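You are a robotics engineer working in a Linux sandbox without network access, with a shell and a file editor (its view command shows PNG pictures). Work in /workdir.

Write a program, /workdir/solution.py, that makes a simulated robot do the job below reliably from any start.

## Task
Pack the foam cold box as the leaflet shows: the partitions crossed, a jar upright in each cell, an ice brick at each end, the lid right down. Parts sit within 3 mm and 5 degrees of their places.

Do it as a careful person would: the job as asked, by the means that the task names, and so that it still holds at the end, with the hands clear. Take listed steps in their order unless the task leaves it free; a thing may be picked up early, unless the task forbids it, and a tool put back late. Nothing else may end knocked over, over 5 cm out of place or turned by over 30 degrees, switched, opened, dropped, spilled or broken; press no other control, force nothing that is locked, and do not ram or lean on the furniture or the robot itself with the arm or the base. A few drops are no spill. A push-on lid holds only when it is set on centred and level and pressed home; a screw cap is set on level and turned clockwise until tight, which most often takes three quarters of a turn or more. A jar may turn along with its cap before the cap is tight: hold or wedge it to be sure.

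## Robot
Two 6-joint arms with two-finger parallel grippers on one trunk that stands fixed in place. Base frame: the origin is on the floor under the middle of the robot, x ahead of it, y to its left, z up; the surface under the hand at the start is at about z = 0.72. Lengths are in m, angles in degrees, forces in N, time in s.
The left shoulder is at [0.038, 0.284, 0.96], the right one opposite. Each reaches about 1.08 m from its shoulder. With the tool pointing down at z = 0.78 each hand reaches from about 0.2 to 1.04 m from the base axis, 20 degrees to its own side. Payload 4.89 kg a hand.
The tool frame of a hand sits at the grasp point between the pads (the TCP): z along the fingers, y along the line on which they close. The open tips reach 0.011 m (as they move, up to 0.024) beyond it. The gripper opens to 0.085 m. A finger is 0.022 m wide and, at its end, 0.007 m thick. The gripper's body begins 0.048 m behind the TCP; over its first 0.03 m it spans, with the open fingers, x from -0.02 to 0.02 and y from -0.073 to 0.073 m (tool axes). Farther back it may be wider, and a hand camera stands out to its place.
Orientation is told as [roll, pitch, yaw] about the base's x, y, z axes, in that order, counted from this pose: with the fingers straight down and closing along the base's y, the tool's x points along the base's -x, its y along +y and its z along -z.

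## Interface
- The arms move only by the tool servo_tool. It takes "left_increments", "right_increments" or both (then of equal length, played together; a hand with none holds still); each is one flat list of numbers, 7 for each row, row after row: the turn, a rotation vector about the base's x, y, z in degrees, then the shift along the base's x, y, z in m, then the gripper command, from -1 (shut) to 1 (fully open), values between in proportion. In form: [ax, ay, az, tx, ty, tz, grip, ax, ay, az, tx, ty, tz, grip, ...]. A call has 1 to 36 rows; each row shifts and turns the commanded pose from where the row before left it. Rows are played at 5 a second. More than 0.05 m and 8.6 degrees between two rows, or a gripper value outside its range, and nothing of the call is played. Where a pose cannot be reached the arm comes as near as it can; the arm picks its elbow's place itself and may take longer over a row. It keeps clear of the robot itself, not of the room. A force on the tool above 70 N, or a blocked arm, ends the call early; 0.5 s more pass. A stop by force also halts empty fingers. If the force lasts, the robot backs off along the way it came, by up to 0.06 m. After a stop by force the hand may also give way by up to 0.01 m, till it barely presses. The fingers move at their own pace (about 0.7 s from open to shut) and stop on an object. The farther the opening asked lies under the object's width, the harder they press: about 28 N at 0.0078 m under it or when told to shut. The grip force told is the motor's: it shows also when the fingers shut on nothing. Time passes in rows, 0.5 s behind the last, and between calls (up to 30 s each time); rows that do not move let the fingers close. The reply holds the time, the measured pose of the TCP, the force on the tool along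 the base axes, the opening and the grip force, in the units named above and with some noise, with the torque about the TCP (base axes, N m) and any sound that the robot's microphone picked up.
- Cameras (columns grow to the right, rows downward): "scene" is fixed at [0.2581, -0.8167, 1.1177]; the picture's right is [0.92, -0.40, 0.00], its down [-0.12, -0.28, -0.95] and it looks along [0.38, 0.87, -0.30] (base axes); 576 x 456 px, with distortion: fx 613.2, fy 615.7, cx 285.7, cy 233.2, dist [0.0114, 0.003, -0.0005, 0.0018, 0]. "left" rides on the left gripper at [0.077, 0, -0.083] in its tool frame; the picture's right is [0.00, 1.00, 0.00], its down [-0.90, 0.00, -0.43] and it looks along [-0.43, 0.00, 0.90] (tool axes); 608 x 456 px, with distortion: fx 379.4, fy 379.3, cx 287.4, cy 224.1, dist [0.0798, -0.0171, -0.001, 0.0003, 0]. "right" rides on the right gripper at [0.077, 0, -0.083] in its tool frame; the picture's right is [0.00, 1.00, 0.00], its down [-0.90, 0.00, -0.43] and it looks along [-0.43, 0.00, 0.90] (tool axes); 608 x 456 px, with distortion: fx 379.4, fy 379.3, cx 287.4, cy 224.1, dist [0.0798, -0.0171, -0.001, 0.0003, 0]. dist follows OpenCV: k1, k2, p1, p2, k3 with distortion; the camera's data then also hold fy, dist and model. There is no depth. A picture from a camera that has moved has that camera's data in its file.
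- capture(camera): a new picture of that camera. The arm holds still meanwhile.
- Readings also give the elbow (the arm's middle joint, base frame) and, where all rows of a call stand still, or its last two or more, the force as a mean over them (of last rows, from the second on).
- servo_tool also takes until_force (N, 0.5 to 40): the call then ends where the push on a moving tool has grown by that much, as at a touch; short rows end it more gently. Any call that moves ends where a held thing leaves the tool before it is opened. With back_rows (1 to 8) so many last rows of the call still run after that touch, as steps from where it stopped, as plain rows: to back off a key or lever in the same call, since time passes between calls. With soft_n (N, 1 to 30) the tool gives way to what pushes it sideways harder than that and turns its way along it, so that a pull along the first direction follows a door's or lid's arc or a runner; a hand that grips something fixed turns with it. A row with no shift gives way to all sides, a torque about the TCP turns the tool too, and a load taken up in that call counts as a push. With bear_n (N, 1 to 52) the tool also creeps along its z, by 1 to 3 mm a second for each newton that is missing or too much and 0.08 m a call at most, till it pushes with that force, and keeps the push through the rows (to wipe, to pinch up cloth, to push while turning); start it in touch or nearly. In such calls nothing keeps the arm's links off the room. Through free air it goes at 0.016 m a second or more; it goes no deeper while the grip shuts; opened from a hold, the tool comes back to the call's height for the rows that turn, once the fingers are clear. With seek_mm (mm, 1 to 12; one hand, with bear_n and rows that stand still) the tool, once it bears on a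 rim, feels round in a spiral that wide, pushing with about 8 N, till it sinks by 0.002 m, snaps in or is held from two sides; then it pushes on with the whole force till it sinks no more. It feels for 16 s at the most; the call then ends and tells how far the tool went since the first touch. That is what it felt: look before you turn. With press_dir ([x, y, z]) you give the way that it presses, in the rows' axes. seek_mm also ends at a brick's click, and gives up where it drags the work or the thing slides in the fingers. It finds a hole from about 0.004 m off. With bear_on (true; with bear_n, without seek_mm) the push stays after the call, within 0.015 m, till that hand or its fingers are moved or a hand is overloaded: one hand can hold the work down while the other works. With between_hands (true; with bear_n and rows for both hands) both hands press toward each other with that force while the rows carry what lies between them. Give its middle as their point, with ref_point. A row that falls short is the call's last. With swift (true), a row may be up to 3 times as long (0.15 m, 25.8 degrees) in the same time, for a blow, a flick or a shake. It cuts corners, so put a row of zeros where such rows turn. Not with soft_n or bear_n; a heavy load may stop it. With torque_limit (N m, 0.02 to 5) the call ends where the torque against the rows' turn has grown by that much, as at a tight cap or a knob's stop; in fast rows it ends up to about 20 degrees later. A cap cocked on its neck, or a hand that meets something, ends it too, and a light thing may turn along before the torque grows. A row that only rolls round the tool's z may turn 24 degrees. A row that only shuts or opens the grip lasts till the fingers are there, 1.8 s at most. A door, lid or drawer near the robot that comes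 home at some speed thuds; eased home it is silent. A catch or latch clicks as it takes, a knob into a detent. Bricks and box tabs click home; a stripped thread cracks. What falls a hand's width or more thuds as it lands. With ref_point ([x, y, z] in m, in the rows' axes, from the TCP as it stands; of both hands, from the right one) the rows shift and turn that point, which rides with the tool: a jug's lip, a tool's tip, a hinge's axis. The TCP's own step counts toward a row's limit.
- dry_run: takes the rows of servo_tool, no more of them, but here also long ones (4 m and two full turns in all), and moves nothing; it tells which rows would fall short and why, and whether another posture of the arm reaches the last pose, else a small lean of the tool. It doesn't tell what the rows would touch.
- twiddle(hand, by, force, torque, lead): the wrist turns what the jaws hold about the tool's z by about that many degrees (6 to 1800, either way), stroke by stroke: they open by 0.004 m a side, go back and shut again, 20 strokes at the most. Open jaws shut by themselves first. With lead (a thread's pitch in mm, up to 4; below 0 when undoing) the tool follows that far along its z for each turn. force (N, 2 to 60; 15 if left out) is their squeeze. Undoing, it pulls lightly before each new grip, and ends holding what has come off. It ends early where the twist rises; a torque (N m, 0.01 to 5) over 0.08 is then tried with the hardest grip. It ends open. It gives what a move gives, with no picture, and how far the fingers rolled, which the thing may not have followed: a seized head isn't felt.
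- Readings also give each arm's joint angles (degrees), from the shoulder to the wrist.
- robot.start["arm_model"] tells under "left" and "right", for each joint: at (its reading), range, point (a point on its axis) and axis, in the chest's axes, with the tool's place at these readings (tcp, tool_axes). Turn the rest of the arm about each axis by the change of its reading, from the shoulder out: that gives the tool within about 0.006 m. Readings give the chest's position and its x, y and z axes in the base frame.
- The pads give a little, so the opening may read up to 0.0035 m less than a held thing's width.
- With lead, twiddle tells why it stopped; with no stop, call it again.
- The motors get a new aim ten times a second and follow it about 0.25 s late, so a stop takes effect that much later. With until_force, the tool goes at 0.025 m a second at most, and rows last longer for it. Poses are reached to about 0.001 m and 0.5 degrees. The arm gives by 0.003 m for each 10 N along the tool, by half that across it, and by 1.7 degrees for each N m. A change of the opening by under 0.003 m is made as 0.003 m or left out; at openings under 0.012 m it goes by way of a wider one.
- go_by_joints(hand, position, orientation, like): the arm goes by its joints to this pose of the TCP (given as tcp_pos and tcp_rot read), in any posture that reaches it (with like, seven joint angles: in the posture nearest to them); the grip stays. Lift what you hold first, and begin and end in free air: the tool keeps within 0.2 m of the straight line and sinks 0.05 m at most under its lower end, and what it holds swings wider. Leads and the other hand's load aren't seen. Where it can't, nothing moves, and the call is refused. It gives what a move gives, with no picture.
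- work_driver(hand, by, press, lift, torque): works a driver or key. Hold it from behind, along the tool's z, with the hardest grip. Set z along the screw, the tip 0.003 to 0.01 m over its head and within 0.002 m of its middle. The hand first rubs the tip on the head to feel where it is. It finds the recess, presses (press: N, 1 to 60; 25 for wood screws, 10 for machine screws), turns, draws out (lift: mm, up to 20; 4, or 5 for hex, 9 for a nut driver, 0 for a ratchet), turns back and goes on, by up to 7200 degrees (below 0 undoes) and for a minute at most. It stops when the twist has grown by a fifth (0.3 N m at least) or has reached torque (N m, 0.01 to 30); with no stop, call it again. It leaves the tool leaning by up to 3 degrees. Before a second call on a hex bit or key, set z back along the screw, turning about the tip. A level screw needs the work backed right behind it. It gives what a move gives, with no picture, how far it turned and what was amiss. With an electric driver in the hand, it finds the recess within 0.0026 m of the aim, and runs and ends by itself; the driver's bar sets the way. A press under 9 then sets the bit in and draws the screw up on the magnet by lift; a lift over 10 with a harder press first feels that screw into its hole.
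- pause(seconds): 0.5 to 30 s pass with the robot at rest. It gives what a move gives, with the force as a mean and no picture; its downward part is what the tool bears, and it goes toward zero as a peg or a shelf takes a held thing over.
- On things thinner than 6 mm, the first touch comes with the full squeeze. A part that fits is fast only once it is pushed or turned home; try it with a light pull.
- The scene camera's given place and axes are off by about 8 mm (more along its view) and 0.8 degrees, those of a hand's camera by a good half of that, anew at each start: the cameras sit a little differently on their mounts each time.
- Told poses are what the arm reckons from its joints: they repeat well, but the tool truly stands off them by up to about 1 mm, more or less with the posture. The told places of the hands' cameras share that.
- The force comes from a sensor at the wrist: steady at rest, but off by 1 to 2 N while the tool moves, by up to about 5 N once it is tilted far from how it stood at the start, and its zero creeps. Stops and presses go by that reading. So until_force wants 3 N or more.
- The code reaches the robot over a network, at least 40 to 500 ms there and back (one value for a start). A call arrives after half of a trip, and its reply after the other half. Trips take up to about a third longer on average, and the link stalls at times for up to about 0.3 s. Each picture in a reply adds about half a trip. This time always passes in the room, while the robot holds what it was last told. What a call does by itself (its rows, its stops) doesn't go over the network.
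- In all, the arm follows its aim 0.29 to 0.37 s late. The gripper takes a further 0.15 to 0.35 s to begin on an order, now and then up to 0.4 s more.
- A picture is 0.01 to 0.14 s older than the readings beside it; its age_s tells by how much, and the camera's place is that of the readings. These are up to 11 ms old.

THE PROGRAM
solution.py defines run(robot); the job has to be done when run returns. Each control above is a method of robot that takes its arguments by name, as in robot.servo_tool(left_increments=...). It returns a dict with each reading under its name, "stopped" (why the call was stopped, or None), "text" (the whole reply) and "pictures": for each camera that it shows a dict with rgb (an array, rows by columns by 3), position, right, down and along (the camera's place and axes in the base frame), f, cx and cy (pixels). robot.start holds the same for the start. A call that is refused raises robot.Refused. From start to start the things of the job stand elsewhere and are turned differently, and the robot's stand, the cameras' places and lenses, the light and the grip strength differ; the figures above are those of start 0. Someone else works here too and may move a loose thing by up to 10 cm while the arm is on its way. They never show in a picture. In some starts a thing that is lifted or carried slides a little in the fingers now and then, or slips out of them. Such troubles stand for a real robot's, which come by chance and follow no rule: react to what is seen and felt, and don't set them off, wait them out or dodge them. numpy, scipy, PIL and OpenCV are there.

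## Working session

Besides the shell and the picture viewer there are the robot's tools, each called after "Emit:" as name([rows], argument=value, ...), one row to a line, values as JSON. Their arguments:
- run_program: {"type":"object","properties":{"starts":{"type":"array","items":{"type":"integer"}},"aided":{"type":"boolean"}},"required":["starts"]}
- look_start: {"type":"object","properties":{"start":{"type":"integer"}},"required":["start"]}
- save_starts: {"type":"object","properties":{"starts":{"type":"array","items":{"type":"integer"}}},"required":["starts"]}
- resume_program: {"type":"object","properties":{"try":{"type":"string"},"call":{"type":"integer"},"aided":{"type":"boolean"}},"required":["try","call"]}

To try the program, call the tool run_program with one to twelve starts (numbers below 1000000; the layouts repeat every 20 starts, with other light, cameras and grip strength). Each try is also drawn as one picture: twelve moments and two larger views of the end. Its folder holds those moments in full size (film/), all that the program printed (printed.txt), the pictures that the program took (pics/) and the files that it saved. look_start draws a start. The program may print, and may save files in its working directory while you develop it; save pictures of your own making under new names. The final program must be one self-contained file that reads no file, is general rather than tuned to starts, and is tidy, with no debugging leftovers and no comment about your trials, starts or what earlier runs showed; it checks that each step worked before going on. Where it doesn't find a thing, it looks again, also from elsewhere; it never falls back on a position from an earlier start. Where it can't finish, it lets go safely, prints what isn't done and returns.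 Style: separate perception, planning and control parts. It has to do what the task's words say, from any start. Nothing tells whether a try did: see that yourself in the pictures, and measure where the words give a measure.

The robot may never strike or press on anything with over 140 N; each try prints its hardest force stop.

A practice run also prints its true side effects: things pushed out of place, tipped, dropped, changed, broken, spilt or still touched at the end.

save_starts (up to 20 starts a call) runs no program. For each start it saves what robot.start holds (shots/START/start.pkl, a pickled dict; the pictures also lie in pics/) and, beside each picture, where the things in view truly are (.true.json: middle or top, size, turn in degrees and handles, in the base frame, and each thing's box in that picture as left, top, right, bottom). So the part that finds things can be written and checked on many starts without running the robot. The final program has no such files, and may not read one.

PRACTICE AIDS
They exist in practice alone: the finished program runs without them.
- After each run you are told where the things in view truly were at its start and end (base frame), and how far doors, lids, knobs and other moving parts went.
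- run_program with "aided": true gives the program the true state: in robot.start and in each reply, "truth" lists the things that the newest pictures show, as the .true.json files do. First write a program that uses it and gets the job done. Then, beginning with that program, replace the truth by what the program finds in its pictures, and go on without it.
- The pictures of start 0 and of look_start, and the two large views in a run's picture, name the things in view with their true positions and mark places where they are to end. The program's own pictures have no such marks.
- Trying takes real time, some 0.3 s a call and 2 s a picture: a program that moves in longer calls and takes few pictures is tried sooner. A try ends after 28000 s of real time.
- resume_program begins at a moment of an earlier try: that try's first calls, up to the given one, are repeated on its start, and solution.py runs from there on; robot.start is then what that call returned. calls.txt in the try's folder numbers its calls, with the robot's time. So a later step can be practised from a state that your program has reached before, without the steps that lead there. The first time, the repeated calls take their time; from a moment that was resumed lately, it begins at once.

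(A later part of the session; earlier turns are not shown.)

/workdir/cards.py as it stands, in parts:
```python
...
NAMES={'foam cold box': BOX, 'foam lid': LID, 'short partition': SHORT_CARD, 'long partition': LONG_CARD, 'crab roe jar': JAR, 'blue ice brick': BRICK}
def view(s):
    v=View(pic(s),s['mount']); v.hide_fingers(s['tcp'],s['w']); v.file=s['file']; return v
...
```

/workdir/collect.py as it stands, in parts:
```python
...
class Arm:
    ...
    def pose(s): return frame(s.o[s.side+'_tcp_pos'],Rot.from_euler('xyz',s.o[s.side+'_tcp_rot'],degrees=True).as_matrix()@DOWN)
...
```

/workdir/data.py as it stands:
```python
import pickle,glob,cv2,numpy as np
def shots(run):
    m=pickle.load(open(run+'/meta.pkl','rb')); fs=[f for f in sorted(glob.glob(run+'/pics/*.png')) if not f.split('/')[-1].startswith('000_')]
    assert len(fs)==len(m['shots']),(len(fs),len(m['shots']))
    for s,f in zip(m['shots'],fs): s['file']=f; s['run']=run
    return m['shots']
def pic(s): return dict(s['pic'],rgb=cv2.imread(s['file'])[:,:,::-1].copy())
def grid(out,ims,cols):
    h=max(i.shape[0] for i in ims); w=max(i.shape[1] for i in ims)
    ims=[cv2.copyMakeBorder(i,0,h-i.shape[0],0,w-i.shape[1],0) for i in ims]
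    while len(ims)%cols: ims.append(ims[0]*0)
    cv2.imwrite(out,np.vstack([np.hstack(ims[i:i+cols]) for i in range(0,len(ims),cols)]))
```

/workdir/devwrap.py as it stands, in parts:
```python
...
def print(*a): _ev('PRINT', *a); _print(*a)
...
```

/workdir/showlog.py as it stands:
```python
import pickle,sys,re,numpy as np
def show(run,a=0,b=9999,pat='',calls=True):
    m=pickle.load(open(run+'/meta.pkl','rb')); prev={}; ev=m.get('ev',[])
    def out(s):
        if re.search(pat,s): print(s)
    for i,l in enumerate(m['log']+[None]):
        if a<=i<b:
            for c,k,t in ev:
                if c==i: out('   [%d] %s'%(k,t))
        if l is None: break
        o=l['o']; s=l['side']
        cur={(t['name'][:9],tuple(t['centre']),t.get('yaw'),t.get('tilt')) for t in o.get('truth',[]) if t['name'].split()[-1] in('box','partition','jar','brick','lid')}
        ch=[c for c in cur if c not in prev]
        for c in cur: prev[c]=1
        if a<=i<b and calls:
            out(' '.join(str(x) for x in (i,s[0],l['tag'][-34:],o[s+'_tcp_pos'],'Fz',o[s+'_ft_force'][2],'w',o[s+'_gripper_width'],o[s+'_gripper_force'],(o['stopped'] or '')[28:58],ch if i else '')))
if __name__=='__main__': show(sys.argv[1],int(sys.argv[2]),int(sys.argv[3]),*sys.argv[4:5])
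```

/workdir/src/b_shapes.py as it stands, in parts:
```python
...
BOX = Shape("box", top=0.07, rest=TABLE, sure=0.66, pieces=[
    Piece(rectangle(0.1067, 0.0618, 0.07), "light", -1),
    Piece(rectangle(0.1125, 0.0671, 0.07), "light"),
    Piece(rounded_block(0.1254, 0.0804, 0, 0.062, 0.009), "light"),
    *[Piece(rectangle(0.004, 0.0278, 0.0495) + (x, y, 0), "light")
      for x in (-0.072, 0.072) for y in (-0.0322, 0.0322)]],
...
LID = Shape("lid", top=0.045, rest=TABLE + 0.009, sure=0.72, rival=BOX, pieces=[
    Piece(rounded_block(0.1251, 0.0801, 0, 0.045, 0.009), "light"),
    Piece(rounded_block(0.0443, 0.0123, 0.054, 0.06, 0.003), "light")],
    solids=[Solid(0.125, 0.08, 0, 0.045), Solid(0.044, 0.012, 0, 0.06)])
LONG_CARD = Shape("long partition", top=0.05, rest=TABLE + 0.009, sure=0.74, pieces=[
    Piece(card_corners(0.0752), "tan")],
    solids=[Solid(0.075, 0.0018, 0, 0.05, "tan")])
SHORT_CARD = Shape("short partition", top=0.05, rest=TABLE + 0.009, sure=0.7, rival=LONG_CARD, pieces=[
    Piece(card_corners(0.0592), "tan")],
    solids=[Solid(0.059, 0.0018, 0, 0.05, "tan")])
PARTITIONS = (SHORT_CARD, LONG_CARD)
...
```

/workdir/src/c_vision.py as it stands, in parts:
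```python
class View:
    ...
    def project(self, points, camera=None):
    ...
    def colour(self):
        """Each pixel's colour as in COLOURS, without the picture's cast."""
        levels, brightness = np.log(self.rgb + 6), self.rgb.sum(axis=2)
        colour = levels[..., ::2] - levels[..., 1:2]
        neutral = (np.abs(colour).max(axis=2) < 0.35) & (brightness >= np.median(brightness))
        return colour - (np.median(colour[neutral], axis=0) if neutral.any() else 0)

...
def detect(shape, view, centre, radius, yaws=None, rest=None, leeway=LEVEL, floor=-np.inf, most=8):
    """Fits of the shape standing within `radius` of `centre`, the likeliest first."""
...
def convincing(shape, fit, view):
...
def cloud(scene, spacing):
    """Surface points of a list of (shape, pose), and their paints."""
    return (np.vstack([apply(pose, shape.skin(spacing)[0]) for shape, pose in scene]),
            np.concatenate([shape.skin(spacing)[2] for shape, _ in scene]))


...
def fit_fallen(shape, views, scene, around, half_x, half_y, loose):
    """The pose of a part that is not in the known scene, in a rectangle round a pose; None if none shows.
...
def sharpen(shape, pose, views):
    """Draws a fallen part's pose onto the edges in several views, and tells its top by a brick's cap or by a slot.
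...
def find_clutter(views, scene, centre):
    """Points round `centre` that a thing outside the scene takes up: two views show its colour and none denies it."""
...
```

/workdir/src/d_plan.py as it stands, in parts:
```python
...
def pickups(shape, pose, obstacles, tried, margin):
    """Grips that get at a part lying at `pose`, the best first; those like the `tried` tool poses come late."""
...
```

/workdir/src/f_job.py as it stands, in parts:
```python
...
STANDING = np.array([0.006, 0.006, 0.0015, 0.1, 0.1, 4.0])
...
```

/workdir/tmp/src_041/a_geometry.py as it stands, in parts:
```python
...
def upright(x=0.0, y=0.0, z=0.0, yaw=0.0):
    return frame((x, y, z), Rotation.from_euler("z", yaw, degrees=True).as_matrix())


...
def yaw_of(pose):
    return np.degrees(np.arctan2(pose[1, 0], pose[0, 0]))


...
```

Emit:
run_program(starts=[43,44,45,46,47,48,50,52], aided=true)

```text
start 43: the program ran to its end; ended at 611 s after 210 calls; force stops 0; side effects: none; picture: runs/047_start43/film.png
truly, at the start (base frame, m): foam cold box middle [0.75, 0.06, 0.755], turned -90.0 degrees; short partition middle [0.627, 0.384, 0.754], turned -91.0 degrees; long partition middle [0.679, 0.383, 0.754], turned -91.0 degrees; crab roe jar middle [0.702, -0.145, 0.76], turned -94.0 degrees; crab roe jar middle [0.696, -0.228, 0.76], turned -94.0 degrees; crab roe jar middle [0.62, -0.139, 0.76], turned -94.0 degrees; crab roe jar middle [0.614, -0.223, 0.76], turned -94.0 degrees; blue ice brick middle [0.811, -0.154, 0.759], turned -94.0 degrees; blue ice brick middle [0.806, -0.234, 0.759], turned -94.0 degrees; foam lid middle [0.841, 0.386, 0.759], turned 164.0 degrees; new waybill label middle [0.695, -0.515, 0.795], turned -90.0 degrees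; red tape gun middle [0.753, -0.386, 0.749], turned 2.0 degrees; label feeder middle [0.721, -0.515, 0.757], turned -90.0 degrees; jar tray middle [0.724, -0.188, 0.727], turned -94.0 degrees
truly, at the end (base frame, m): foam cold box middle [0.75, 0.06, 0.755], turned -90.0 degrees; short partition middle [0.651, 0.324, 0.754], turned -108.0 degrees; long partition middle [0.679, 0.383, 0.754], turned -91.0 degrees; crab roe jar middle [0.702, -0.145, 0.76], turned -94.0 degrees; crab roe jar middle [0.696, -0.228, 0.76], turned -94.0 degrees; crab roe jar middle [0.62, -0.139, 0.76], turned -94.0 degrees; crab roe jar middle [0.614, -0.223, 0.76], turned -94.0 degrees; blue ice brick middle [0.811, -0.154, 0.759], turned -94.0 degrees; blue ice brick middle [0.806, -0.234, 0.759], turned -94.0 degrees; foam lid middle [0.841, 0.386, 0.759], turned 164.0 degrees; new waybill label middle [0.695, -0.515, 0.795], turned -90.0 degrees; label feeder middle [0.721, -0.515, 0.757], turned -90.0 degrees; partition rack middle [0.747, 0.382, 0.732], turned -91.0 degrees; red tape gun middle [0.753, -0.386, 0.749], turned 2.0 degrees
Setback: the short partition slipped out of the fingers.
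Setback: no short partition is to be seen within reach.
Setback: no short partition is to be seen within reach.
Not in place: short partition, long partition, jar, jar, jar, jar, ice brick, ice brick, lid.

start 44: the program ran to its end; ended at 382 s after 160 calls; force stops 0; side effects: none; picture: runs/047_start44/film.png
truly, at the start (base frame, m): foam cold box middle [0.757, 0.059, 0.755], turned -83.0 degrees; short partition middle [0.607, 0.387, 0.754], turned -90.0 degrees; long partition middle [0.659, 0.387, 0.754], turned -90.0 degrees; crab roe jar middle [0.712, -0.159, 0.76], turned -83.0 degrees; crab roe jar middle [0.722, -0.242, 0.76], turned -83.0 degrees; crab roe jar middle [0.631, -0.168, 0.76], turned -83.0 degrees; crab roe jar middle [0.64, -0.252, 0.76], turned -83.0 degrees; blue ice brick middle [0.822, -0.148, 0.759], turned -83.0 degrees; blue ice brick middle [0.831, -0.228, 0.759], turned -83.0 degrees; foam lid middle [0.821, 0.424, 0.759], turned -37.0 degrees; partition rack middle [0.727, 0.387, 0.732], turned -90.0 degrees; new waybill label middle [0.695, -0.515, 0.795], turned -90.0 degrees; red tape gun middle [0.754, -0.386, 0.749], turned 2.0 degrees; label feeder middle [0.721, -0.515, 0.757], turned -90.0 degrees; jar tray middle [0.742, -0.198, 0.727], turned -83.0 degrees; cold box leaflet middle [1.036, 0.015, 0.853], turned -85.0 degrees
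truly, at the end (base frame, m): foam cold box middle [0.756, 0.059, 0.755], turned -84.0 degrees; short partition middle [0.756, 0.059, 0.759], turned -174.0 degrees; long partition middle [0.756, 0.059, 0.759], turned -84.0 degrees; crab roe jar middle [0.712, -0.159, 0.76], turned -83.0 degrees; crab roe jar middle [0.722, -0.242, 0.76], turned -83.0 degrees; crab roe jar middle [0.631, -0.168, 0.76], turned -83.0 degrees; crab roe jar middle [0.64, -0.252, 0.76], turned -83.0 degrees; blue ice brick middle [0.822, -0.148, 0.759], turned -83.0 degrees; blue ice brick middle [0.831, -0.228, 0.759], turned -83.0 degrees; foam lid middle [0.82, 0.424, 0.759], turned -37.0 degrees; new waybill label middle [0.695, -0.515, 0.795], turned -90.0 degrees; label feeder middle [0.721, -0.515, 0.757], turned -90.0 degrees; partition rack middle [0.726, 0.387, 0.732], turned -90.0 degrees; red tape gun middle [0.754, -0.386, 0.749], turned 2.0 degrees
Setback: the short partition slipped out of the fingers.
Setback: the long partition slipped out of the fingers.
Setback: end.
Done: the box is packed and the lid is right down.

start 45: the program ran to its end; ended at 481 s after 211 calls; force stops 0; side effects: none; picture: runs/047_start45/film.png
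truly, at the start (base frame, m): foam cold box middle [0.74, 0.009, 0.755], turned -122.0 degrees; short partition middle [0.639, 0.331, 0.754], turned -87.0 degrees; long partition middle [0.691, 0.333, 0.754], turned -87.0 degrees; crab roe jar middle [0.697, -0.215, 0.76], turned -87.0 degrees; crab roe jar middle [0.701, -0.299, 0.76], turned -87.0 degrees; crab roe jar middle [0.615, -0.219, 0.76], turned -87.0 degrees; crab roe jar middle [0.619, -0.303, 0.76], turned -87.0 degrees; blue ice brick middle [0.807, -0.212, 0.759], turned -87.0 degrees; blue ice brick middle [0.811, -0.291, 0.759], turned -87.0 degrees; foam lid middle [0.8, 0.374, 0.759], turned -95.0 degrees; new waybill label middle [0.695, -0.565, 0.795], turned -90.0 degrees; red tape gun middle [0.753, -0.436, 0.749], turned 2.0 degrees; jar tray middle [0.724, -0.256, 0.727], turned -87.0 degrees; label feeder middle [0.721, -0.565, 0.757], turned -90.0 degrees
truly, at the end (base frame, m): foam cold box middle [0.741, 0.01, 0.755], turned -122.0 degrees; short partition middle [0.741, 0.01, 0.759], turned 148.0 degrees; long partition middle [0.741, 0.01, 0.759], turned 58.0 degrees; crab roe jar middle [0.697, -0.215, 0.76], turned -87.0 degrees; crab roe jar middle [0.701, -0.299, 0.76], turned -87.0 degrees; crab roe jar middle [0.615, -0.219, 0.76], turned -87.0 degrees; crab roe jar middle [0.619, -0.303, 0.76], turned -87.0 degrees; blue ice brick middle [0.807, -0.212, 0.759], turned -87.0 degrees; blue ice brick middle [0.811, -0.291, 0.759], turned -87.0 degrees; foam lid middle [0.82, 0.376, 0.759], turned -95.0 degrees; new waybill label middle [0.695, -0.565, 0.795], turned -90.0 degrees; label feeder middle [0.721, -0.565, 0.757], turned -90.0 degrees; red tape gun middle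 [0.753, -0.436, 0.749], turned 2.0 degrees
Setback: the short partition slipped out of the fingers.
Setback: the long partition slipped out of the fingers.
Setback: end.
Done: the box is packed and the lid is right down.

start 46: the program ran to its end; ended at 447 s after 175 calls; force stops 0; side effects: none; picture: runs/047_start46/film.png
truly, at the start (base frame, m): foam cold box middle [0.7, 0.101, 0.755], turned -90.0 degrees; short partition middle [0.552, 0.43, 0.754], turned -88.0 degrees; long partition middle [0.604, 0.431, 0.754], turned -88.0 degrees; crab roe jar middle [0.696, -0.115, 0.76], turned -89.0 degrees; crab roe jar middle [0.698, -0.199, 0.76], turned -89.0 degrees; crab roe jar middle [0.614, -0.117, 0.76], turned -89.0 degrees; crab roe jar middle [0.616, -0.201, 0.76], turned -89.0 degrees; blue ice brick middle [0.806, -0.114, 0.759], turned -89.0 degrees; blue ice brick middle [0.808, -0.194, 0.759], turned -89.0 degrees; foam lid middle [0.73, 0.435, 0.759], turned -88.0 degrees; jar tray middle [0.722, -0.156, 0.727], turned -89.0 degrees; red tape gun middle [0.703, -0.336, 0.749], turned 2.0 degrees; new waybill label middle [0.645, -0.465, 0.795], turned -90.0 degrees; partition rack middle [0.672, 0.434, 0.732], turned -88.0 degrees; label feeder middle [0.671, -0.465, 0.757], turned -90.0 degrees
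truly, at the end (base frame, m): foam cold box middle [0.7, 0.101, 0.755], turned -90.0 degrees; short partition middle [0.701, 0.101, 0.759], turned 180.0 degrees; long partition middle [0.7, 0.101, 0.759], turned 90.0 degrees; crab roe jar middle [0.696, -0.115, 0.76], turned -89.0 degrees; crab roe jar middle [0.698, -0.199, 0.76], turned -89.0 degrees; crab roe jar middle [0.614, -0.117, 0.76], turned -89.0 degrees; crab roe jar middle [0.616, -0.201, 0.76], turned -89.0 degrees; blue ice brick middle [0.806, -0.114, 0.759], turned -89.0 degrees; blue ice brick middle [0.808, -0.194, 0.759], turned -89.0 degrees; foam lid middle [0.73, 0.435, 0.759], turned -88.0 degrees; new waybill label middle [0.645, -0.465, 0.795], turned -90.0 degrees; label feeder middle [0.671, -0.465, 0.757], turned -90.0 degrees; partition rack middle [0.672, 0.434, 0.732], turned -88.0 degrees; red tape gun middle [0.703, -0.336, 0.749], turned 2.0 degrees
Setback: the short partition slipped out of the fingers.
Setback: the long partition slipped out of the fingers.
Setback: end.
Done: the box is packed and the lid is right down.

start 47: the program ran to its end; ended at 381 s after 172 calls; force stops 0; side effects: none; picture: runs/047_start47/film.png
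truly, at the start (base frame, m): foam cold box middle [0.72, 0.003, 0.755], turned -81.0 degrees; short partition middle [0.622, 0.342, 0.754], turned -92.0 degrees; long partition middle [0.674, 0.34, 0.754], turned -92.0 degrees; crab roe jar middle [0.732, -0.215, 0.76], turned -90.0 degrees; crab roe jar middle [0.731, -0.299, 0.76], turned -90.0 degrees; crab roe jar middle [0.65, -0.215, 0.76], turned -90.0 degrees; crab roe jar middle [0.649, -0.299, 0.76], turned -90.0 degrees; blue ice brick middle [0.842, -0.218, 0.759], turned -90.0 degrees; blue ice brick middle [0.841, -0.298, 0.759], turned -90.0 degrees; foam lid middle [0.8, 0.336, 0.759], turned -92.0 degrees; jar tray middle [0.756, -0.257, 0.727], turned -90.0 degrees; red tape gun middle [0.754, -0.436, 0.749], turned 2.0 degrees; new waybill label middle [0.695, -0.565, 0.795], turned -90.0 degrees; partition rack middle [0.742, 0.338, 0.732], turned -92.0 degrees; label feeder middle [0.721, -0.565, 0.757], turned -90.0 degrees
truly, at the end (base frame, m): foam cold box middle [0.719, 0.003, 0.755], turned -81.0 degrees; short partition middle [0.72, 0.002, 0.759], turned -171.0 degrees; long partition middle [0.719, 0.003, 0.759], turned -81.0 degrees; crab roe jar middle [0.732, -0.215, 0.76], turned -90.0 degrees; crab roe jar middle [0.731, -0.299, 0.76], turned -90.0 degrees; crab roe jar middle [0.65, -0.215, 0.76], turned -90.0 degrees; crab roe jar middle [0.649, -0.299, 0.76], turned -90.0 degrees; blue ice brick middle [0.842, -0.218, 0.759], turned -90.0 degrees; blue ice brick middle [0.841, -0.298, 0.759], turned -90.0 degrees; foam lid middle [0.8, 0.336, 0.759], turned -92.0 degrees; new waybill label middle [0.695, -0.565, 0.795], turned -90.0 degrees; label feeder middle [0.721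, -0.565, 0.757], turned -90.0 degrees; partition rack middle [0.742, 0.338, 0.732], turned -92.0 degrees; red tape gun middle [0.754, -0.436, 0.749], turned 2.0 degrees
Setback: the short partition slipped out of the fingers.
Setback: the long partition slipped out of the fingers.
Setback: end.
Done: the box is packed and the lid is right down.

start 48: the program ran to its end; ended at 349 s after 156 calls; force stops 0; side effects: none; picture: runs/047_start48/film.png
truly, at the start (base frame, m): foam cold box middle [0.723, -0.045, 0.755], turned -89.0 degrees; short partition middle [0.604, 0.292, 0.754], turned -91.0 degrees; long partition middle [0.656, 0.291, 0.754], turned -91.0 degrees; crab roe jar middle [0.662, -0.249, 0.76], turned -94.0 degrees; crab roe jar middle [0.656, -0.333, 0.76], turned -94.0 degrees; crab roe jar middle [0.58, -0.243, 0.76], turned -94.0 degrees; crab roe jar middle [0.575, -0.327, 0.76], turned -94.0 degrees; blue ice brick middle [0.772, -0.258, 0.759], turned -94.0 degrees; blue ice brick middle [0.766, -0.338, 0.759], turned -94.0 degrees; foam lid middle [0.824, 0.327, 0.758], turned 86.0 degrees; new waybill label middle [0.645, -0.615, 0.795], turned -90.0 degrees; red tape gun middle [0.703, -0.486, 0.749], turned 2.0 degrees; label feeder middle [0.671, -0.615, 0.757], turned -90.0 degrees; partition rack middle [0.724, 0.291, 0.732], turned -91.0 degrees; jar tray middle [0.684, -0.292, 0.727], turned -94.0 degrees
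truly, at the end (base frame, m): foam cold box middle [0.723, -0.045, 0.755], turned -89.0 degrees; short partition middle [0.723, -0.046, 0.759], turned 1.0 degrees; long partition middle [0.723, -0.046, 0.759], turned -89.0 degrees; crab roe jar middle [0.662, -0.249, 0.76], turned -94.0 degrees; crab roe jar middle [0.656, -0.333, 0.76], turned -94.0 degrees; crab roe jar middle [0.58, -0.243, 0.76], turned -94.0 degrees; crab roe jar middle [0.575, -0.327, 0.76], turned -94.0 degrees; blue ice brick middle [0.772, -0.258, 0.759], turned -94.0 degrees; blue ice brick middle [0.766, -0.338, 0.759], turned -94.0 degrees; foam lid middle [0.823, 0.327, 0.758], turned 86.0 degrees; new waybill label middle [0.645, -0.615, 0.795], turned -90.0 degrees; red tape gun middle [0.703, -0.486, 0.749], turned 2.0 degrees; label feeder middle [0.671, -0.615, 0.757], turned -90.0 degrees; jar tray middle [0.684, -0.292, 0.727], turned -94.0 degrees; partition rack middle [0.722, 0.291, 0.732], turned -91.0 degrees
Setback: the short partition slipped out of the fingers.
Setback: the long partition slipped out of the fingers.
Setback: end.
Done: the box is packed and the lid is right down.

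start 50: the program ran to its end; ended at 2063 s after 798 calls; force stops 0; side effects: none; picture: runs/047_start50/film.png
truly, at the start (base frame, m): foam cold box middle [0.682, -0.05, 0.755], turned -99.0 degrees; short partition middle [0.579, 0.307, 0.754], turned -90.0 degrees; long partition middle [0.631, 0.307, 0.754], turned -90.0 degrees; crab roe jar middle [0.678, -0.256, 0.76], turned -88.0 degrees; crab roe jar middle [0.681, -0.34, 0.76], turned -88.0 degrees; crab roe jar middle [0.597, -0.259, 0.76], turned -88.0 degrees; crab roe jar middle [0.599, -0.343, 0.76], turned -88.0 degrees; blue ice brick middle [0.788, -0.255, 0.759], turned -88.0 degrees; blue ice brick middle [0.791, -0.335, 0.759], turned -88.0 degrees; foam lid middle [0.757, 0.308, 0.759], turned -90.0 degrees; jar tray middle [0.705, -0.297, 0.727], turned -88.0 degrees; red tape gun middle [0.704, -0.486, 0.749], turned 2.0 degrees; new waybill label middle [0.645, -0.615, 0.795], turned -90.0 degrees; label feeder middle [0.671, -0.615, 0.757], turned -90.0 degrees
truly, at the end (base frame, m): foam cold box middle [0.682, -0.051, 0.755], turned -99.0 degrees; short partition middle [0.615, 0.21, 0.73], turned 152.0 degrees; long partition middle [0.631, 0.309, 0.754], turned -90.0 degrees; crab roe jar middle [0.678, -0.256, 0.76], turned -88.0 degrees; crab roe jar middle [0.681, -0.34, 0.76], turned -88.0 degrees; crab roe jar middle [0.597, -0.259, 0.76], turned -88.0 degrees; crab roe jar middle [0.599, -0.343, 0.76], turned -88.0 degrees; blue ice brick middle [0.788, -0.255, 0.759], turned -88.0 degrees; blue ice brick middle [0.791, -0.335, 0.759], turned -88.0 degrees; foam lid middle [0.757, 0.309, 0.759], turned -90.0 degrees; new waybill label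 middle [0.645, -0.615, 0.795], turned -90.0 degrees; red tape gun middle [0.704, -0.486, 0.749], turned 2.0 degrees; label feeder middle [0.671, -0.615, 0.757], turned -90.0 degrees; partition rack middle [0.699, 0.308, 0.732], turned -90.0 degrees; jar tray middle [0.705, -0.297, 0.727], turned -88.0 degrees
Setback: the short partition slipped out of the fingers.
Setback: no short partition is to be seen within reach.
Setback: the short partition slipped out of the fingers.
Setback: the fingers met something on the way to the fallen short partition.
Setback: the fingers met something on the way to the fallen short partition.
Setback: there is no room for the short partition.
Setback: there is no room for the short partition.
Setback: the fingers met something on the way to the fallen short partition.
Setback: there is no room for the short partition.
Setback: there is no room for the short partition.
Setback: the fingers met something on the way to the fallen short partition.
Setback: the fingers met something on the way to the fallen short partition.
Setback: the fingers met something on the way to the fallen short partition.
Setback: there is no room for the short partition.
Setback: the fingers met something on the way to the fallen short partition.
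Not in place: short partition, long partition, jar, jar, jar, jar, ice brick, ice brick, lid.

start 52: the program ran to its end; ended at 1146 s after 431 calls; force stops 0; side effects: none; picture: runs/047_start52/film.png
truly, at the start (base frame, m): foam cold box middle [0.691, -0.044, 0.755], turned -90.0 degrees; short partition middle [0.615, 0.297, 0.754], turned -88.0 degrees; long partition middle [0.667, 0.299, 0.754], turned -88.0 degrees; crab roe jar middle [0.693, -0.245, 0.76], turned -96.0 degrees; crab roe jar middle [0.685, -0.329, 0.76], turned -96.0 degrees; crab roe jar middle [0.612, -0.237, 0.76], turned -96.0 degrees; crab roe jar middle [0.603, -0.321, 0.76], turned -96.0 degrees; blue ice brick middle [0.802, -0.259, 0.759], turned -96.0 degrees; blue ice brick middle [0.794, -0.338, 0.759], turned -96.0 degrees; foam lid middle [0.793, 0.304, 0.759], turned -88.0 degrees; jar tray middle [0.714, -0.29, 0.727], turned -96.0 degrees; red tape gun middle [0.703, -0.486, 0.749], turned 2.0 degrees; partition rack middle [0.735, 0.302, 0.732], turned -88.0 degrees; new waybill label middle [0.645, -0.615, 0.795], turned -90.0 degrees; label feeder middle [0.671, -0.615, 0.757], turned -90.0 degrees
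truly, at the end (base frame, m): foam cold box middle [0.692, -0.045, 0.755], turned -90.0 degrees; short partition middle [0.693, -0.045, 0.759], turned -180.0 degrees; long partition middle [0.692, -0.046, 0.759], turned -90.0 degrees; crab roe jar middle [0.693, -0.245, 0.76], turned -96.0 degrees; crab roe jar middle [0.685, -0.329, 0.76], turned -96.0 degrees; crab roe jar middle [0.612, -0.237, 0.76], turned -96.0 degrees; crab roe jar middle [0.603, -0.321, 0.76], turned -96.0 degrees; blue ice brick middle [0.802, -0.259, 0.759], turned -96.0 degrees; blue ice brick middle [0.794, -0.338, 0.759], turned -96.0 degrees; foam lid middle [0.804, 0.306, 0.759], turned -86.0 degrees; new waybill label middle [0.645, -0.615, 0.795], turned -90.0 degrees; red tape gun middle [0.703, -0.486, 0.749], turned 2.0 degrees; label feeder middle [0.671, -0.615, 0.757], turned -90.0 degrees; jar tray middle [0.714, -0.29, 0.727], turned -96.0 degrees; partition rack middle [0.736, 0.302, 0.732], turned -88.0 degrees
Setback: the short partition slipped out of the fingers.
Setback: the long partition slipped out of the fingers.
Setback: there is no room for the long partition.
Setback: there is no room for the long partition.
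Setback: there is no room for the long partition.
Setback: there is no room for the long partition.
Setback: there is no room for the long partition.
Setback: there is no room for the long partition.
Setback: the fingers did not get hold of the long partition.
Setback: end.
Done: the box is packed and the lid is right down.
```

```bash
cd /workdir && python3 showlog.py runs/047_start43 20 75 '^   \[' | grep -v -e calib -e packed -e 'spot.*box' | cut -c1-210 | head -24; echo; python3 showlog.py runs/047_start52 75 175 '^   \[' | grep -v -e calib -e packed -e 'spot.*box' -e consensus | cut -c1-190 | head -30
```

```text
   [16] refine grasp short partition v1.00 s0.98 w0.81 err [-0.6, 0.7, -0.7, -0.3]
   [16] PRINT Setback-dropper short partition 3 20
   [16] PRINT Setback: the short partition slipped out of the fingers.
   [21] spot take/measure short partition v1.00 s0.82 w0.81 err [0.1, 1.4, -0.5, 0.1]
   [25] pickup none True
   [27] spot take/measure short partition v1.00 s0.93 w0.90 err [0.4, 0.8, -0.5, 0.0]
   [31] pickup none True
   [35] spot take/measure short partition v1.00 s0.89 w0.80 err [-0.3, 0.9, -0.3, -0.6]
   [36] spot take/measure short partition v1.00 s0.88 w0.82 err [0.2, 1.2, -0.6, 0.0]
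   [40] pickup none True
   [42] spot take/measure short partition v1.00 s0.93 w0.83 err [0.1, 0.9, -0.6, -0.1]
   [46] pickup none True
   [50] fallen take/sightings/seek_fallen/fallen_in/<lambda> short partition [ 0.776 -0.291  0.784] tilt 86 ('err', array([ 125., -615.,   30.]), 1)
   [53] pickup none True
   [57] PRINT Setback: no short partition is to be seen within reach.

   [32] PRINT Setback-dropper long partition 4 17
   [32] PRINT Setback: the long partition slipped out of the fingers.
   [37] spot take/measure long partition None
   [37] fallen take/sightings/seek_fallen/fallen_in/<lambda> long partition [0.68  0.182 0.756] tilt 170 ('err', array([ 4., -4., -3.]), 9)
   [40] fallen take/sightings/seek_fallen/examine/<lambda> long partition [0.677 0.185 0.767] tilt 9 ('err', array([ 1., -1.,  8.]), 9)
   [40] sharp take/sightings/seek_fallen/examine/<lambda> long partition [0.677 0.185 0.759] tilt 9 ('err', array([ 1., -1.,  0.]), 9)
   [40] pickup left lean 6 twist -88 slant 15 0.0036 0.022 [0.003 0.    0.013]
   [40] PRINT Setback: there is no room for the long partition.
   [45] spot take/measure long partition None
   [45] fallen take/sightings/seek_fallen/fallen_in/<lambda> long partition [0.678 0.184 0.764] tilt 167 ('err', array([ 0., -2.,  5.]), 9)
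   [48] fallen take/sightings/seek_fallen/examine/<lambda> long partition [0.679 0.187 0.766] tilt 173 ('err', array([1., 1., 7.]), 9)
   [48] sharp take/sightings/seek_fallen/examine/<lambda> long partition [0.679 0.185 0.759] tilt 9 ('err', array([ 1., -1.,  0.]), 9)
   [48] pickup left lean 6 twist -88 slant 15 0.0036 0.022 [0.003 0.    0.013]
   [48] PRINT Setback: there is no room for the long partition.
   [51] fallen empty_out/<lambda> long partition [0.668 0.153 0.79 ] tilt 132 ('err', array([-10., -33.,  31.]), 9)
   [52] fallen take/sightings/seek_fallen/fallen_in/<lambda> long partition [0.68  0.184 0.761] tilt 11 ('err', array([ 2., -2.,  2.]), 9)
   [55] fallen take/sightings/seek_fallen/examine/<lambda> long partition [0.679 0.184 0.766] tilt 7 ('err', array([ 1., -2.,  7.]), 9)
   [55] sharp take/sightings/seek_fallen/examine/<lambda> long partition [0.679 0.186 0.759] tilt 9 ('err', array([ 1., -0., -0.]), 9)
   [55] pickup left lean 6 twist -89 slant 15 0.0036 0.022 [0.003 0.    0.013]
   [55] PRINT Setback: there is no room for the long partition.
   [59] fallen take/sightings/seek_fallen/fallen_in/<lambda> long partition [0.679 0.183 0.761] tilt 169 ('err', array([ 1., -3.,  2.]), 9)
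   [62] fallen take/sightings/seek_fallen/examine/<lambda> long partition [0.679 0.184 0.766] tilt 171 ('err', array([ 1., -2.,  7.]), 9)
   [62] sharp take/sightings/seek_fallen/examine/<lambda> long partition [0.679 0.185 0.759] tilt 9 ('err', array([ 1., -1., -0.]), 9)
   [62] pickup left lean 6 twist -89 slant 15 0.0036 0.022 [-0.003  0.     0.013]
   [62] PRINT Setback: there is no room for the long partition.
   [67] spot take/measure long partition None
   [67] fallen take/sightings/seek_fallen/fallen_in/<lambda> long partition [0.678 0.185 0.769] tilt 13 ('err', array([-1., -1., 10.]), 9)
   [70] fallen take/sightings/seek_fallen/examine/<lambda> long partition [0.68  0.185 0.766] tilt 171 ('err', array([ 1., -1.,  7.]), 9)
   [70] sharp take/sightings/seek_fallen/examine/<lambda> long partition [0.68  0.185 0.759] tilt 9 ('err', array([ 1., -1.,  0.]), 9)
   [70] pickup left lean 6 twist -89 slant 15 0.0036 0.022 [-0.003  0.     0.013]
```

```bash
cd /workdir && python3 showlog.py runs/047_start52 98 118 '' | cut -c1-200 | head -30; cat > t54.py <<'E'
from cards import *
S=shots('runs/047_start52'); S3=shots('runs/047_start43'); S5=shots('runs/047_start50')
grid('tmp/a.png',[cv2.resize(cv2.imread(s['file']),None,fx=.6,fy=.6) for s in S[37:41]+S3[22:26]+[S5[20]]+[s for s in S5 if 'examine' in s['name']][-3:]],4)
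E
python3 t54.py; python3 showlog.py runs/047_start50 20 420 '^   \[' | grep -e sharp -e pickup -e PRINT -e dry -e handover| sed 's#take/sightings/seek_fallen/##' | cut -c1-170 | head -40
```

```text
   [41] spot look_into_box/find_box box v1.00 s0.85 w0.76 err [1.1, 1.0, -0.1, 0.0]
98 l look_into_box/look_from/move/play [0.6451, -0.08, 0.9435] Fz 0.2 w 0.0847 0.1  []
   [42] spot look_into_box box v0.90 s0.90 w0.89 err [1.3, 0.7, -0.2, 0.1]
99 l look_into_box/look_from/move/play [0.6452, -0.0117, 0.9432] Fz -0.7 w 0.0847 0.1  []
   [43] spot look_into_box box v0.89 s0.88 w0.87 err [1.0, 0.9, 0.7, 0.0]
   [43] packed short partition v1.00 s1.00 w1.00 err [-0.7, 1.3, 0.0, -0.3]
   [43] packed short partition v1.00 s0.94 w0.93 err [0.1, 2.0, -0.2, 0.3]
   [43] packed short partition v1.00 s0.90 w0.69 err [-0.0, 0.9, 0.7, -0.2]
   [43] consensus short partition 3 [(-0.2, -0.7), (-0.7, -0.2), (0.1, -0.1)] True
100 l ghtings/survey/look_from/move/play [0.5882, 0.2998, 1.0966] Fz -0.7 w 0.0847 0.0  []
101 l take/measure/look_from/move/play [0.6679, 0.1847, 0.9053] Fz -0.5 w 0.0847 0.1  []
   [45] spot take/measure long partition None
   [45] fallen take/sightings/seek_fallen/fallen_in/<lambda> long partition [0.678 0.184 0.764] tilt 167 ('err', array([ 0., -2.,  5.]), 9)
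102 l fallen/examine/look_from/move/play [0.6614, 0.1457, 0.9333] Fz -0.6 w 0.0847 0.1  []
103 l fallen/examine/look_from/move/play [0.7736, 0.1788, 0.8999] Fz -0.2 w 0.0847 0.1  []
104 l fallen/examine/look_from/move/play [0.7733, 0.1788, 0.9001] Fz 0.2 w 0.0847 0.0  []
105 l fallen/examine/look_from/move/play [0.6605, 0.2232, 0.9326] Fz -0.7 w 0.0847 0.2  []
   [48] fallen take/sightings/seek_fallen/examine/<lambda> long partition [0.679 0.187 0.766] tilt 173 ('err', array([1., 1., 7.]), 9)
   [48] sharp take/sightings/seek_fallen/examine/<lambda> long partition [0.679 0.185 0.759] tilt 9 ('err', array([ 1., -1.,  0.]), 9)
   [48] pickup left lean 6 twist -88 slant 15 0.0036 0.022 [0.003 0.    0.013]
106 l fallen/stand_up/close_in/move/play [0.6802, 0.1977, 0.8794] Fz -0.9 w 0.0218 0.0  []
107 l up/close_in/feel_toward/lower/play [0.6779, 0.1863, 0.7692] Fz -0.8 w 0.0218 0.0  []
108 l e_in/shut_on/set_opening/rest/play [0.6779, 0.1865, 0.7691] Fz -0.7 w 0.0027 19.1  [('long part', (0.677, 0.186, 0.759), -89.0, 9)]
109 l eek_fallen/stand_up/rise/move/play [0.6779, 0.1865, 0.8688] Fz -1.2 w 0.0027 19.2  [('long part', (0.677, 0.186, 0.858), -89.0, 9)]
   [48] PRINT Setback: there is no room for the long partition.
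110 l make_safe/put_back/move/play [0.6779, 0.1865, 0.8687] Fz -1.3 w 0.0027 19.4  []
111 l make_safe/put_back/lower/play [0.6784, 0.1866, 0.7691] Fz 0.2 w 0.0027 19.7 ): the force on the tool chang []
112 l _back/let_go/set_opening/rest/play [0.6784, 0.1866, 0.7691] Fz -0.8 w 0.0221 0.1  []
113 l make_safe/rise/move/play [0.6782, 0.1866, 0.8799] Fz -1.4 w 0.0221 0.1  []
114 l o_box/find_box/look_from/move/play [0.6793, -0.046, 0.9833] Fz -0.7 w 0.0853 0.1  []
   [17] PRINT Setback-dropper short partition 9 22
   [17] PRINT Setback: the short partition slipped out of the fingers.
   [24] sharp examine/<lambda> short partition [0.668 0.138 0.722] tilt 92 ('err', array([0., 0., 1.]), 90)
   [24] pickup none False
   [27] sharp stand_up/examine/<lambda> short partition [0.669 0.113 0.722] tilt 91 ('err', array([ 0., -1.,  1.]), 90)
   [27] pickup none False
   [31] sharp examine/<lambda> short partition [0.669 0.113 0.722] tilt 91 ('err', array([ 0., -1.,  1.]), 90)
   [31] pickup none False
   [34] sharp stand_up/examine/<lambda> short partition [0.667 0.139 0.722] tilt 92 ('err', array([ 0., -0.,  1.]), 90)
   [34] pickup none False
   [41] sharp examine/<lambda> short partition [0.668 0.139 0.722] tilt 92 ('err', array([1., 0., 1.]), 90)
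   [41] pickup none False
   [44] sharp stand_up/examine/<lambda> short partition [0.668 0.113 0.721] tilt 91 ('err', array([ 0., -1.,  0.]), 90)
   [44] pickup none False
   [49] sharp examine/<lambda> short partition [0.668 0.113 0.721] tilt 91 ('err', array([ 0., -1.,  0.]), 90)
   [49] pickup none False
   [52] sharp stand_up/examine/<lambda> short partition [0.667 0.139 0.722] tilt 92 ('err', array([0., 0., 1.]), 90)
   [52] pickup none False
   [56] sharp examine/<lambda> short partition [0.667 0.139 0.722] tilt 92 ('err', array([0., 0., 1.]), 90)
   [56] pickup none False
   [59] sharp stand_up/examine/<lambda> short partition [0.669 0.114 0.721] tilt 91 ('err', array([-0., -0.,  0.]), 90)
   [59] pickup none False
   [63] sharp examine/<lambda> short partition [0.669 0.114 0.722] tilt 91 ('err', array([ 0., -0.,  1.]), 90)
   [63] pickup none False
   [66] sharp stand_up/examine/<lambda> short partition [0.667 0.14  0.722] tilt 92 ('err', array([ 0., -0.,  1.]), 90)
   [66] pickup none False
   [70] sharp examine/<lambda> short partition [0.667 0.14  0.722] tilt 90 ('err', array([0., 0., 1.]), 90)
   [70] pickup none False
   [73] sharp stand_up/examine/<lambda> short partition [0.668 0.114 0.722] tilt 91 ('err', array([-0., -1.,  1.]), 90)
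   [73] pickup none False
   [80] sharp examine/<lambda> short partition [0.668 0.114 0.721] tilt 91 ('err', array([-0., -1.,  0.]), 90)
   [80] pickup none False
   [86] sharp stand_up/examine/<lambda> short partition [0.722 0.143 0.722] tilt 92 ('err', array([-0., -0.,  1.]), 90)
   [86] pickup none False
   [90] sharp examine/<lambda> short partition [0.722 0.142 0.723] tilt 93 ('err', array([-0., -1.,  2.]), 90)
   [90] pickup none False
   [93] sharp stand_up/examine/<lambda> short partition [0.723 0.117 0.722] tilt 92 ('err', array([ 1., -0.,  1.]), 90)
   [93] pickup none False
   [97] pickup none True
   [101] PRINT Setback: no short partition is to be seen within reach.
```

View /workdir/tmp/a.png

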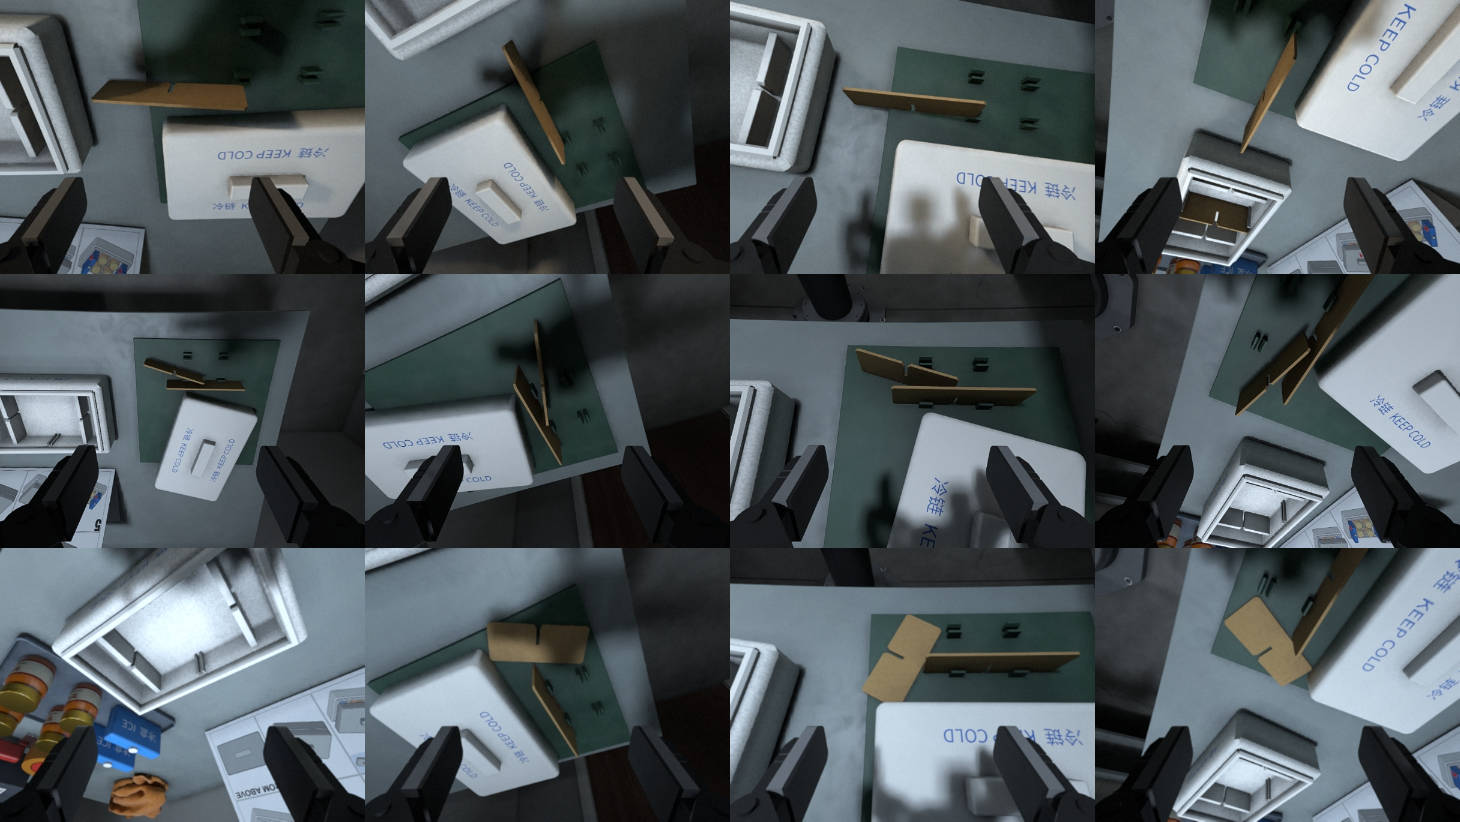

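```bash
cd /workdir && cat > t55.py <<'E'
from cards import *
def scene(S,i,shape):
    T={}
    for s in S[:i+3]: T.update({t['name']:t for t in s['truth']})
    out=[(BOX,S[i]['box'])]
    for t in T.values():
        sh=NAMES.get(t['name']); x=t['centre']
        if sh in (LID,*PARTITIONS) and sh is not shape and t['tilt']<3: out.append((sh,upright(x[0],x[1],x[2]-t['size'][2]/2,t['yaw'])))
    return out,np.array(T[shape.name]['centre'])
if __name__=='__main__':
  ims=[]
  for run,i,sh in (('52',38,LONG_CARD),('43',23,SHORT_CARD),('50',22,SHORT_CARD),('50',25,SHORT_CARD)):
    S=shots('runs/047_start'+run); sc,x=scene(S,i,sh); vs=[view(s) for s in S[i:i+3]]
    p=fit_fallen(sh,vs,sc,upright(*x),.05,.05,True); print(run,p is None)
    if p is None: continue
    p=sharpen(sh,p,vs); cl=find_clutter(vs,sc+[(sh,p)],x); print(len(cl),len(cl) and (cl.min(0),cl.max(0)))
    print([len(list(itertools.islice(pickups(sh,p,ob,[],-.004),80))) for ob in (cloud(sc,.004)[0],np.vstack([cloud(sc,.004)[0],cl]))])
    for v in vs:
        im=cv2.imread(v.file); w=v.colour@(1,-1); im[w<-.4]=(255,0,0); im[w>.4]=(0,0,255)
        for q in v.project(cl[::3]): cv2.circle(im,tuple(q.round().astype(int)),1,(0,255,0),-1)
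        ims.append(cv2.resize(im,None,fx=.5,fy=.5))
  grid('tmp/a.png',ims[:6],3)
E
OMP_NUM_THREADS=1 python3 t55.py
```

```text
52 False
0 0
[80, 80]
43 False
0 0
[80, 80]
50 False
0 0
[0, 0]
50 False
0 0
[0, 0]
```

View /workdir/tmp/a.png

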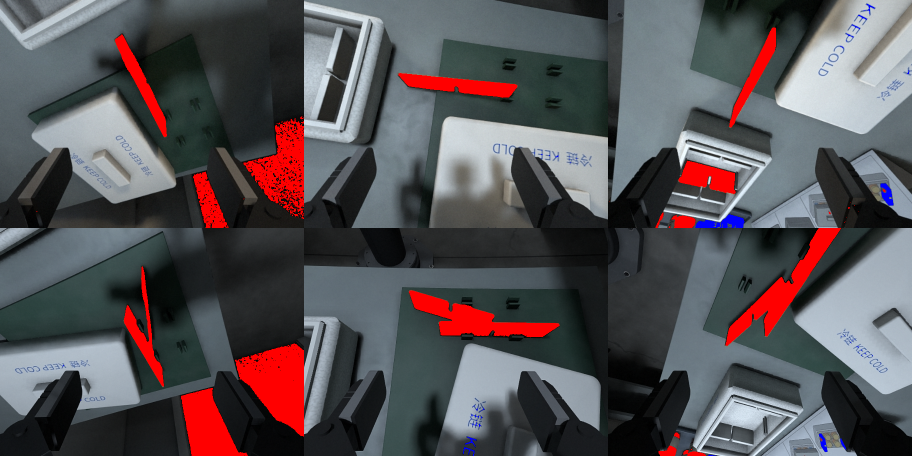

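```bash
cd /workdir && python3 showlog.py runs/047_start50 0 999 '' | grep -A400 -m1 'pickup left' | grep -e sharp -e pickup -e PRINT -e dry -e handover -e feel_tow -e shut_on | sed 's#take/sightings/seek_fallen/##; s#array##' | cut -c1-165 | head -36; cat > t56.py <<'E'
from cards import *
S=shots('runs/047_start43')
for i in (20,22):
    v=view(S[i])
    for sh in PARTITIONS:
        print(i,S[i]['name'],sh.name,[(f.pose[:2,3].round(3),round(yaw_of(f.pose)),round(f.support,2)) for f in detect(sh,v,np.array([.65,.32,.78]),.28,leeway=STANDING) if convincing(sh,f,v)])
E
OMP_NUM_THREADS=1 python3 t56.py
```

```text
   [150] pickup left lean 15 twist 1 slant 90 0.05 0.059 [ 0.051 -0.005  0.025]
359 l up/close_in/feel_toward/lower/play [0.7936, 0.1164, 0.7415] Fz 1.1 w 0.0589 0.0 ): the force on the tool chang []
360 l e_in/shut_on/set_opening/rest/play [0.7941, 0.1162, 0.7435] Fz 4.3 w 0.049 23.9  [('short par', (0.737, 0.115, 0.722), -179.0, 90)]
   [150] handover left slant 0 twists 0 15 0.0036 0.022 [0.    0.    0.013]
   [150] PRINT Setback: the short partition slipped out of the fingers.
   [157] sharp examine/<lambda> short partition [0.614 0.211 0.731] tilt 91 ('err', ([ 0., -1.,  1.]), 90)
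   [157] pickup left lean 1 twist -31 slant 90 0.05 0.068 [0.052 0.005 0.025]
374 l up/close_in/feel_toward/lower/play [0.5704, 0.2368, 0.7606] Fz 1.6 w 0.068 0.3 ): the force on the tool chang []
   [157] PRINT Setback: the fingers met something on the way to the fallen short partition.
   [164] sharp examine/<lambda> short partition [0.614 0.211 0.731] tilt 92 ('err', ([ 0., -1.,  1.]), 90)
   [164] pickup left lean 2 twist -31 slant 90 0.05 0.068 [0.052 0.005 0.025]
386 l up/close_in/feel_toward/lower/play [0.5703, 0.2366, 0.7608] Fz 1.3 w 0.068 0.1 ): the force on the tool chang []
   [164] PRINT Setback: the fingers met something on the way to the fallen short partition.
   [171] sharp examine/<lambda> short partition [0.614 0.211 0.731] tilt 91 ('err', ([ 0., -1.,  1.]), 90)
   [171] pickup left lean 1 twist -31 slant 90 0.05 0.059 [0.039 0.005 0.025]
398 l up/close_in/feel_toward/lower/play [0.5798, 0.2312, 0.7486] Fz 2.9 w 0.0593 0.7  []
399 l e_in/shut_on/set_opening/rest/play [0.579, 0.2296, 0.7504] Fz 7.3 w 0.0502 23.4  [('short par', (0.613, 0.21, 0.73), 149.0, 90)]
   [171] PRINT Setback: there is no room for the short partition.
   [178] sharp examine/<lambda> short partition [0.613 0.212 0.731] tilt 91 ('err', ([-0., -0.,  1.]), 90)
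   [178] pickup left lean 1 twist -30 slant 90 0.05 0.068 [-0.039 -0.005  0.025]
414 l up/close_in/feel_toward/lower/play [0.5791, 0.23, 0.7479] Fz 0.5 w 0.0684 0.5  []
415 l e_in/shut_on/set_opening/rest/play [0.5789, 0.229, 0.7506] Fz 6.2 w 0.0502 23.7  [('short par', (0.612, 0.211, 0.73), 151.0, 90)]
   [178] PRINT Setback: there is no room for the short partition.
   [185] sharp examine/<lambda> short partition [0.613 0.211 0.731] tilt 91 ('err', ([ 0., -1.,  1.]), 90)
   [185] pickup left lean 1 twist -29 slant 90 0.05 0.068 [0.039 0.005 0.025]
430 l up/close_in/feel_toward/lower/play [0.578, 0.2285, 0.761] Fz 0.6 w 0.068 0.1 ): the force on the tool chang []
   [185] PRINT Setback: the fingers met something on the way to the fallen short partition.
   [192] sharp examine/<lambda> short partition [0.613 0.211 0.731] tilt 92 ('err', ([ 0., -1.,  1.]), 90)
   [192] pickup left lean 2 twist -29 slant 90 0.05 0.068 [-0.039 -0.005  0.025]
442 l up/close_in/feel_toward/lower/play [0.5803, 0.2292, 0.7481] Fz -0.4 w 0.068 0.0  []
443 l e_in/shut_on/set_opening/rest/play [0.5794, 0.2283, 0.7507] Fz 7.1 w 0.0502 24.0  [('short par', (0.613, 0.211, 0.73), 151.0, 90)]
   [192] PRINT Setback: there is no room for the short partition.
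   [199] sharp examine/<lambda> short partition [0.614 0.21  0.731] tilt 92 ('err', ([-0., -1.,  1.]), 90)
   [199] pickup left lean 2 twist -29 slant 90 0.05 0.068 [-0.039 -0.005  0.025]
459 l up/close_in/feel_toward/lower/play [0.5808, 0.2283, 0.7476] Fz 0.3 w 0.0684 0.1  []
460 l e_in/shut_on/set_opening/rest/play [0.5805, 0.227, 0.7506] Fz 6.2 w 0.0502 23.6  [('short par', (0.614, 0.21, 0.73), 152.0, 90)]
20 take/sightings/survey/look_from/look short partition [(array([0.652, 0.325]), 72, np.float64(0.96))]
20 take/sightings/survey/look_from/look long partition [(array([0.68 , 0.384]), 89, np.float64(0.91)), (array([0.657, 0.34 ]), 71, np.float64(0.82))]
22 take/make_way/survey/look_from/look short partition [(array([0.652, 0.325]), 72, np.float64(0.89))]
22 take/make_way/survey/look_from/look long partition [(array([0.68 , 0.384]), 89, np.float64(0.89)), (array([0.657, 0.34 ]), 71, np.float64(0.86))]
```

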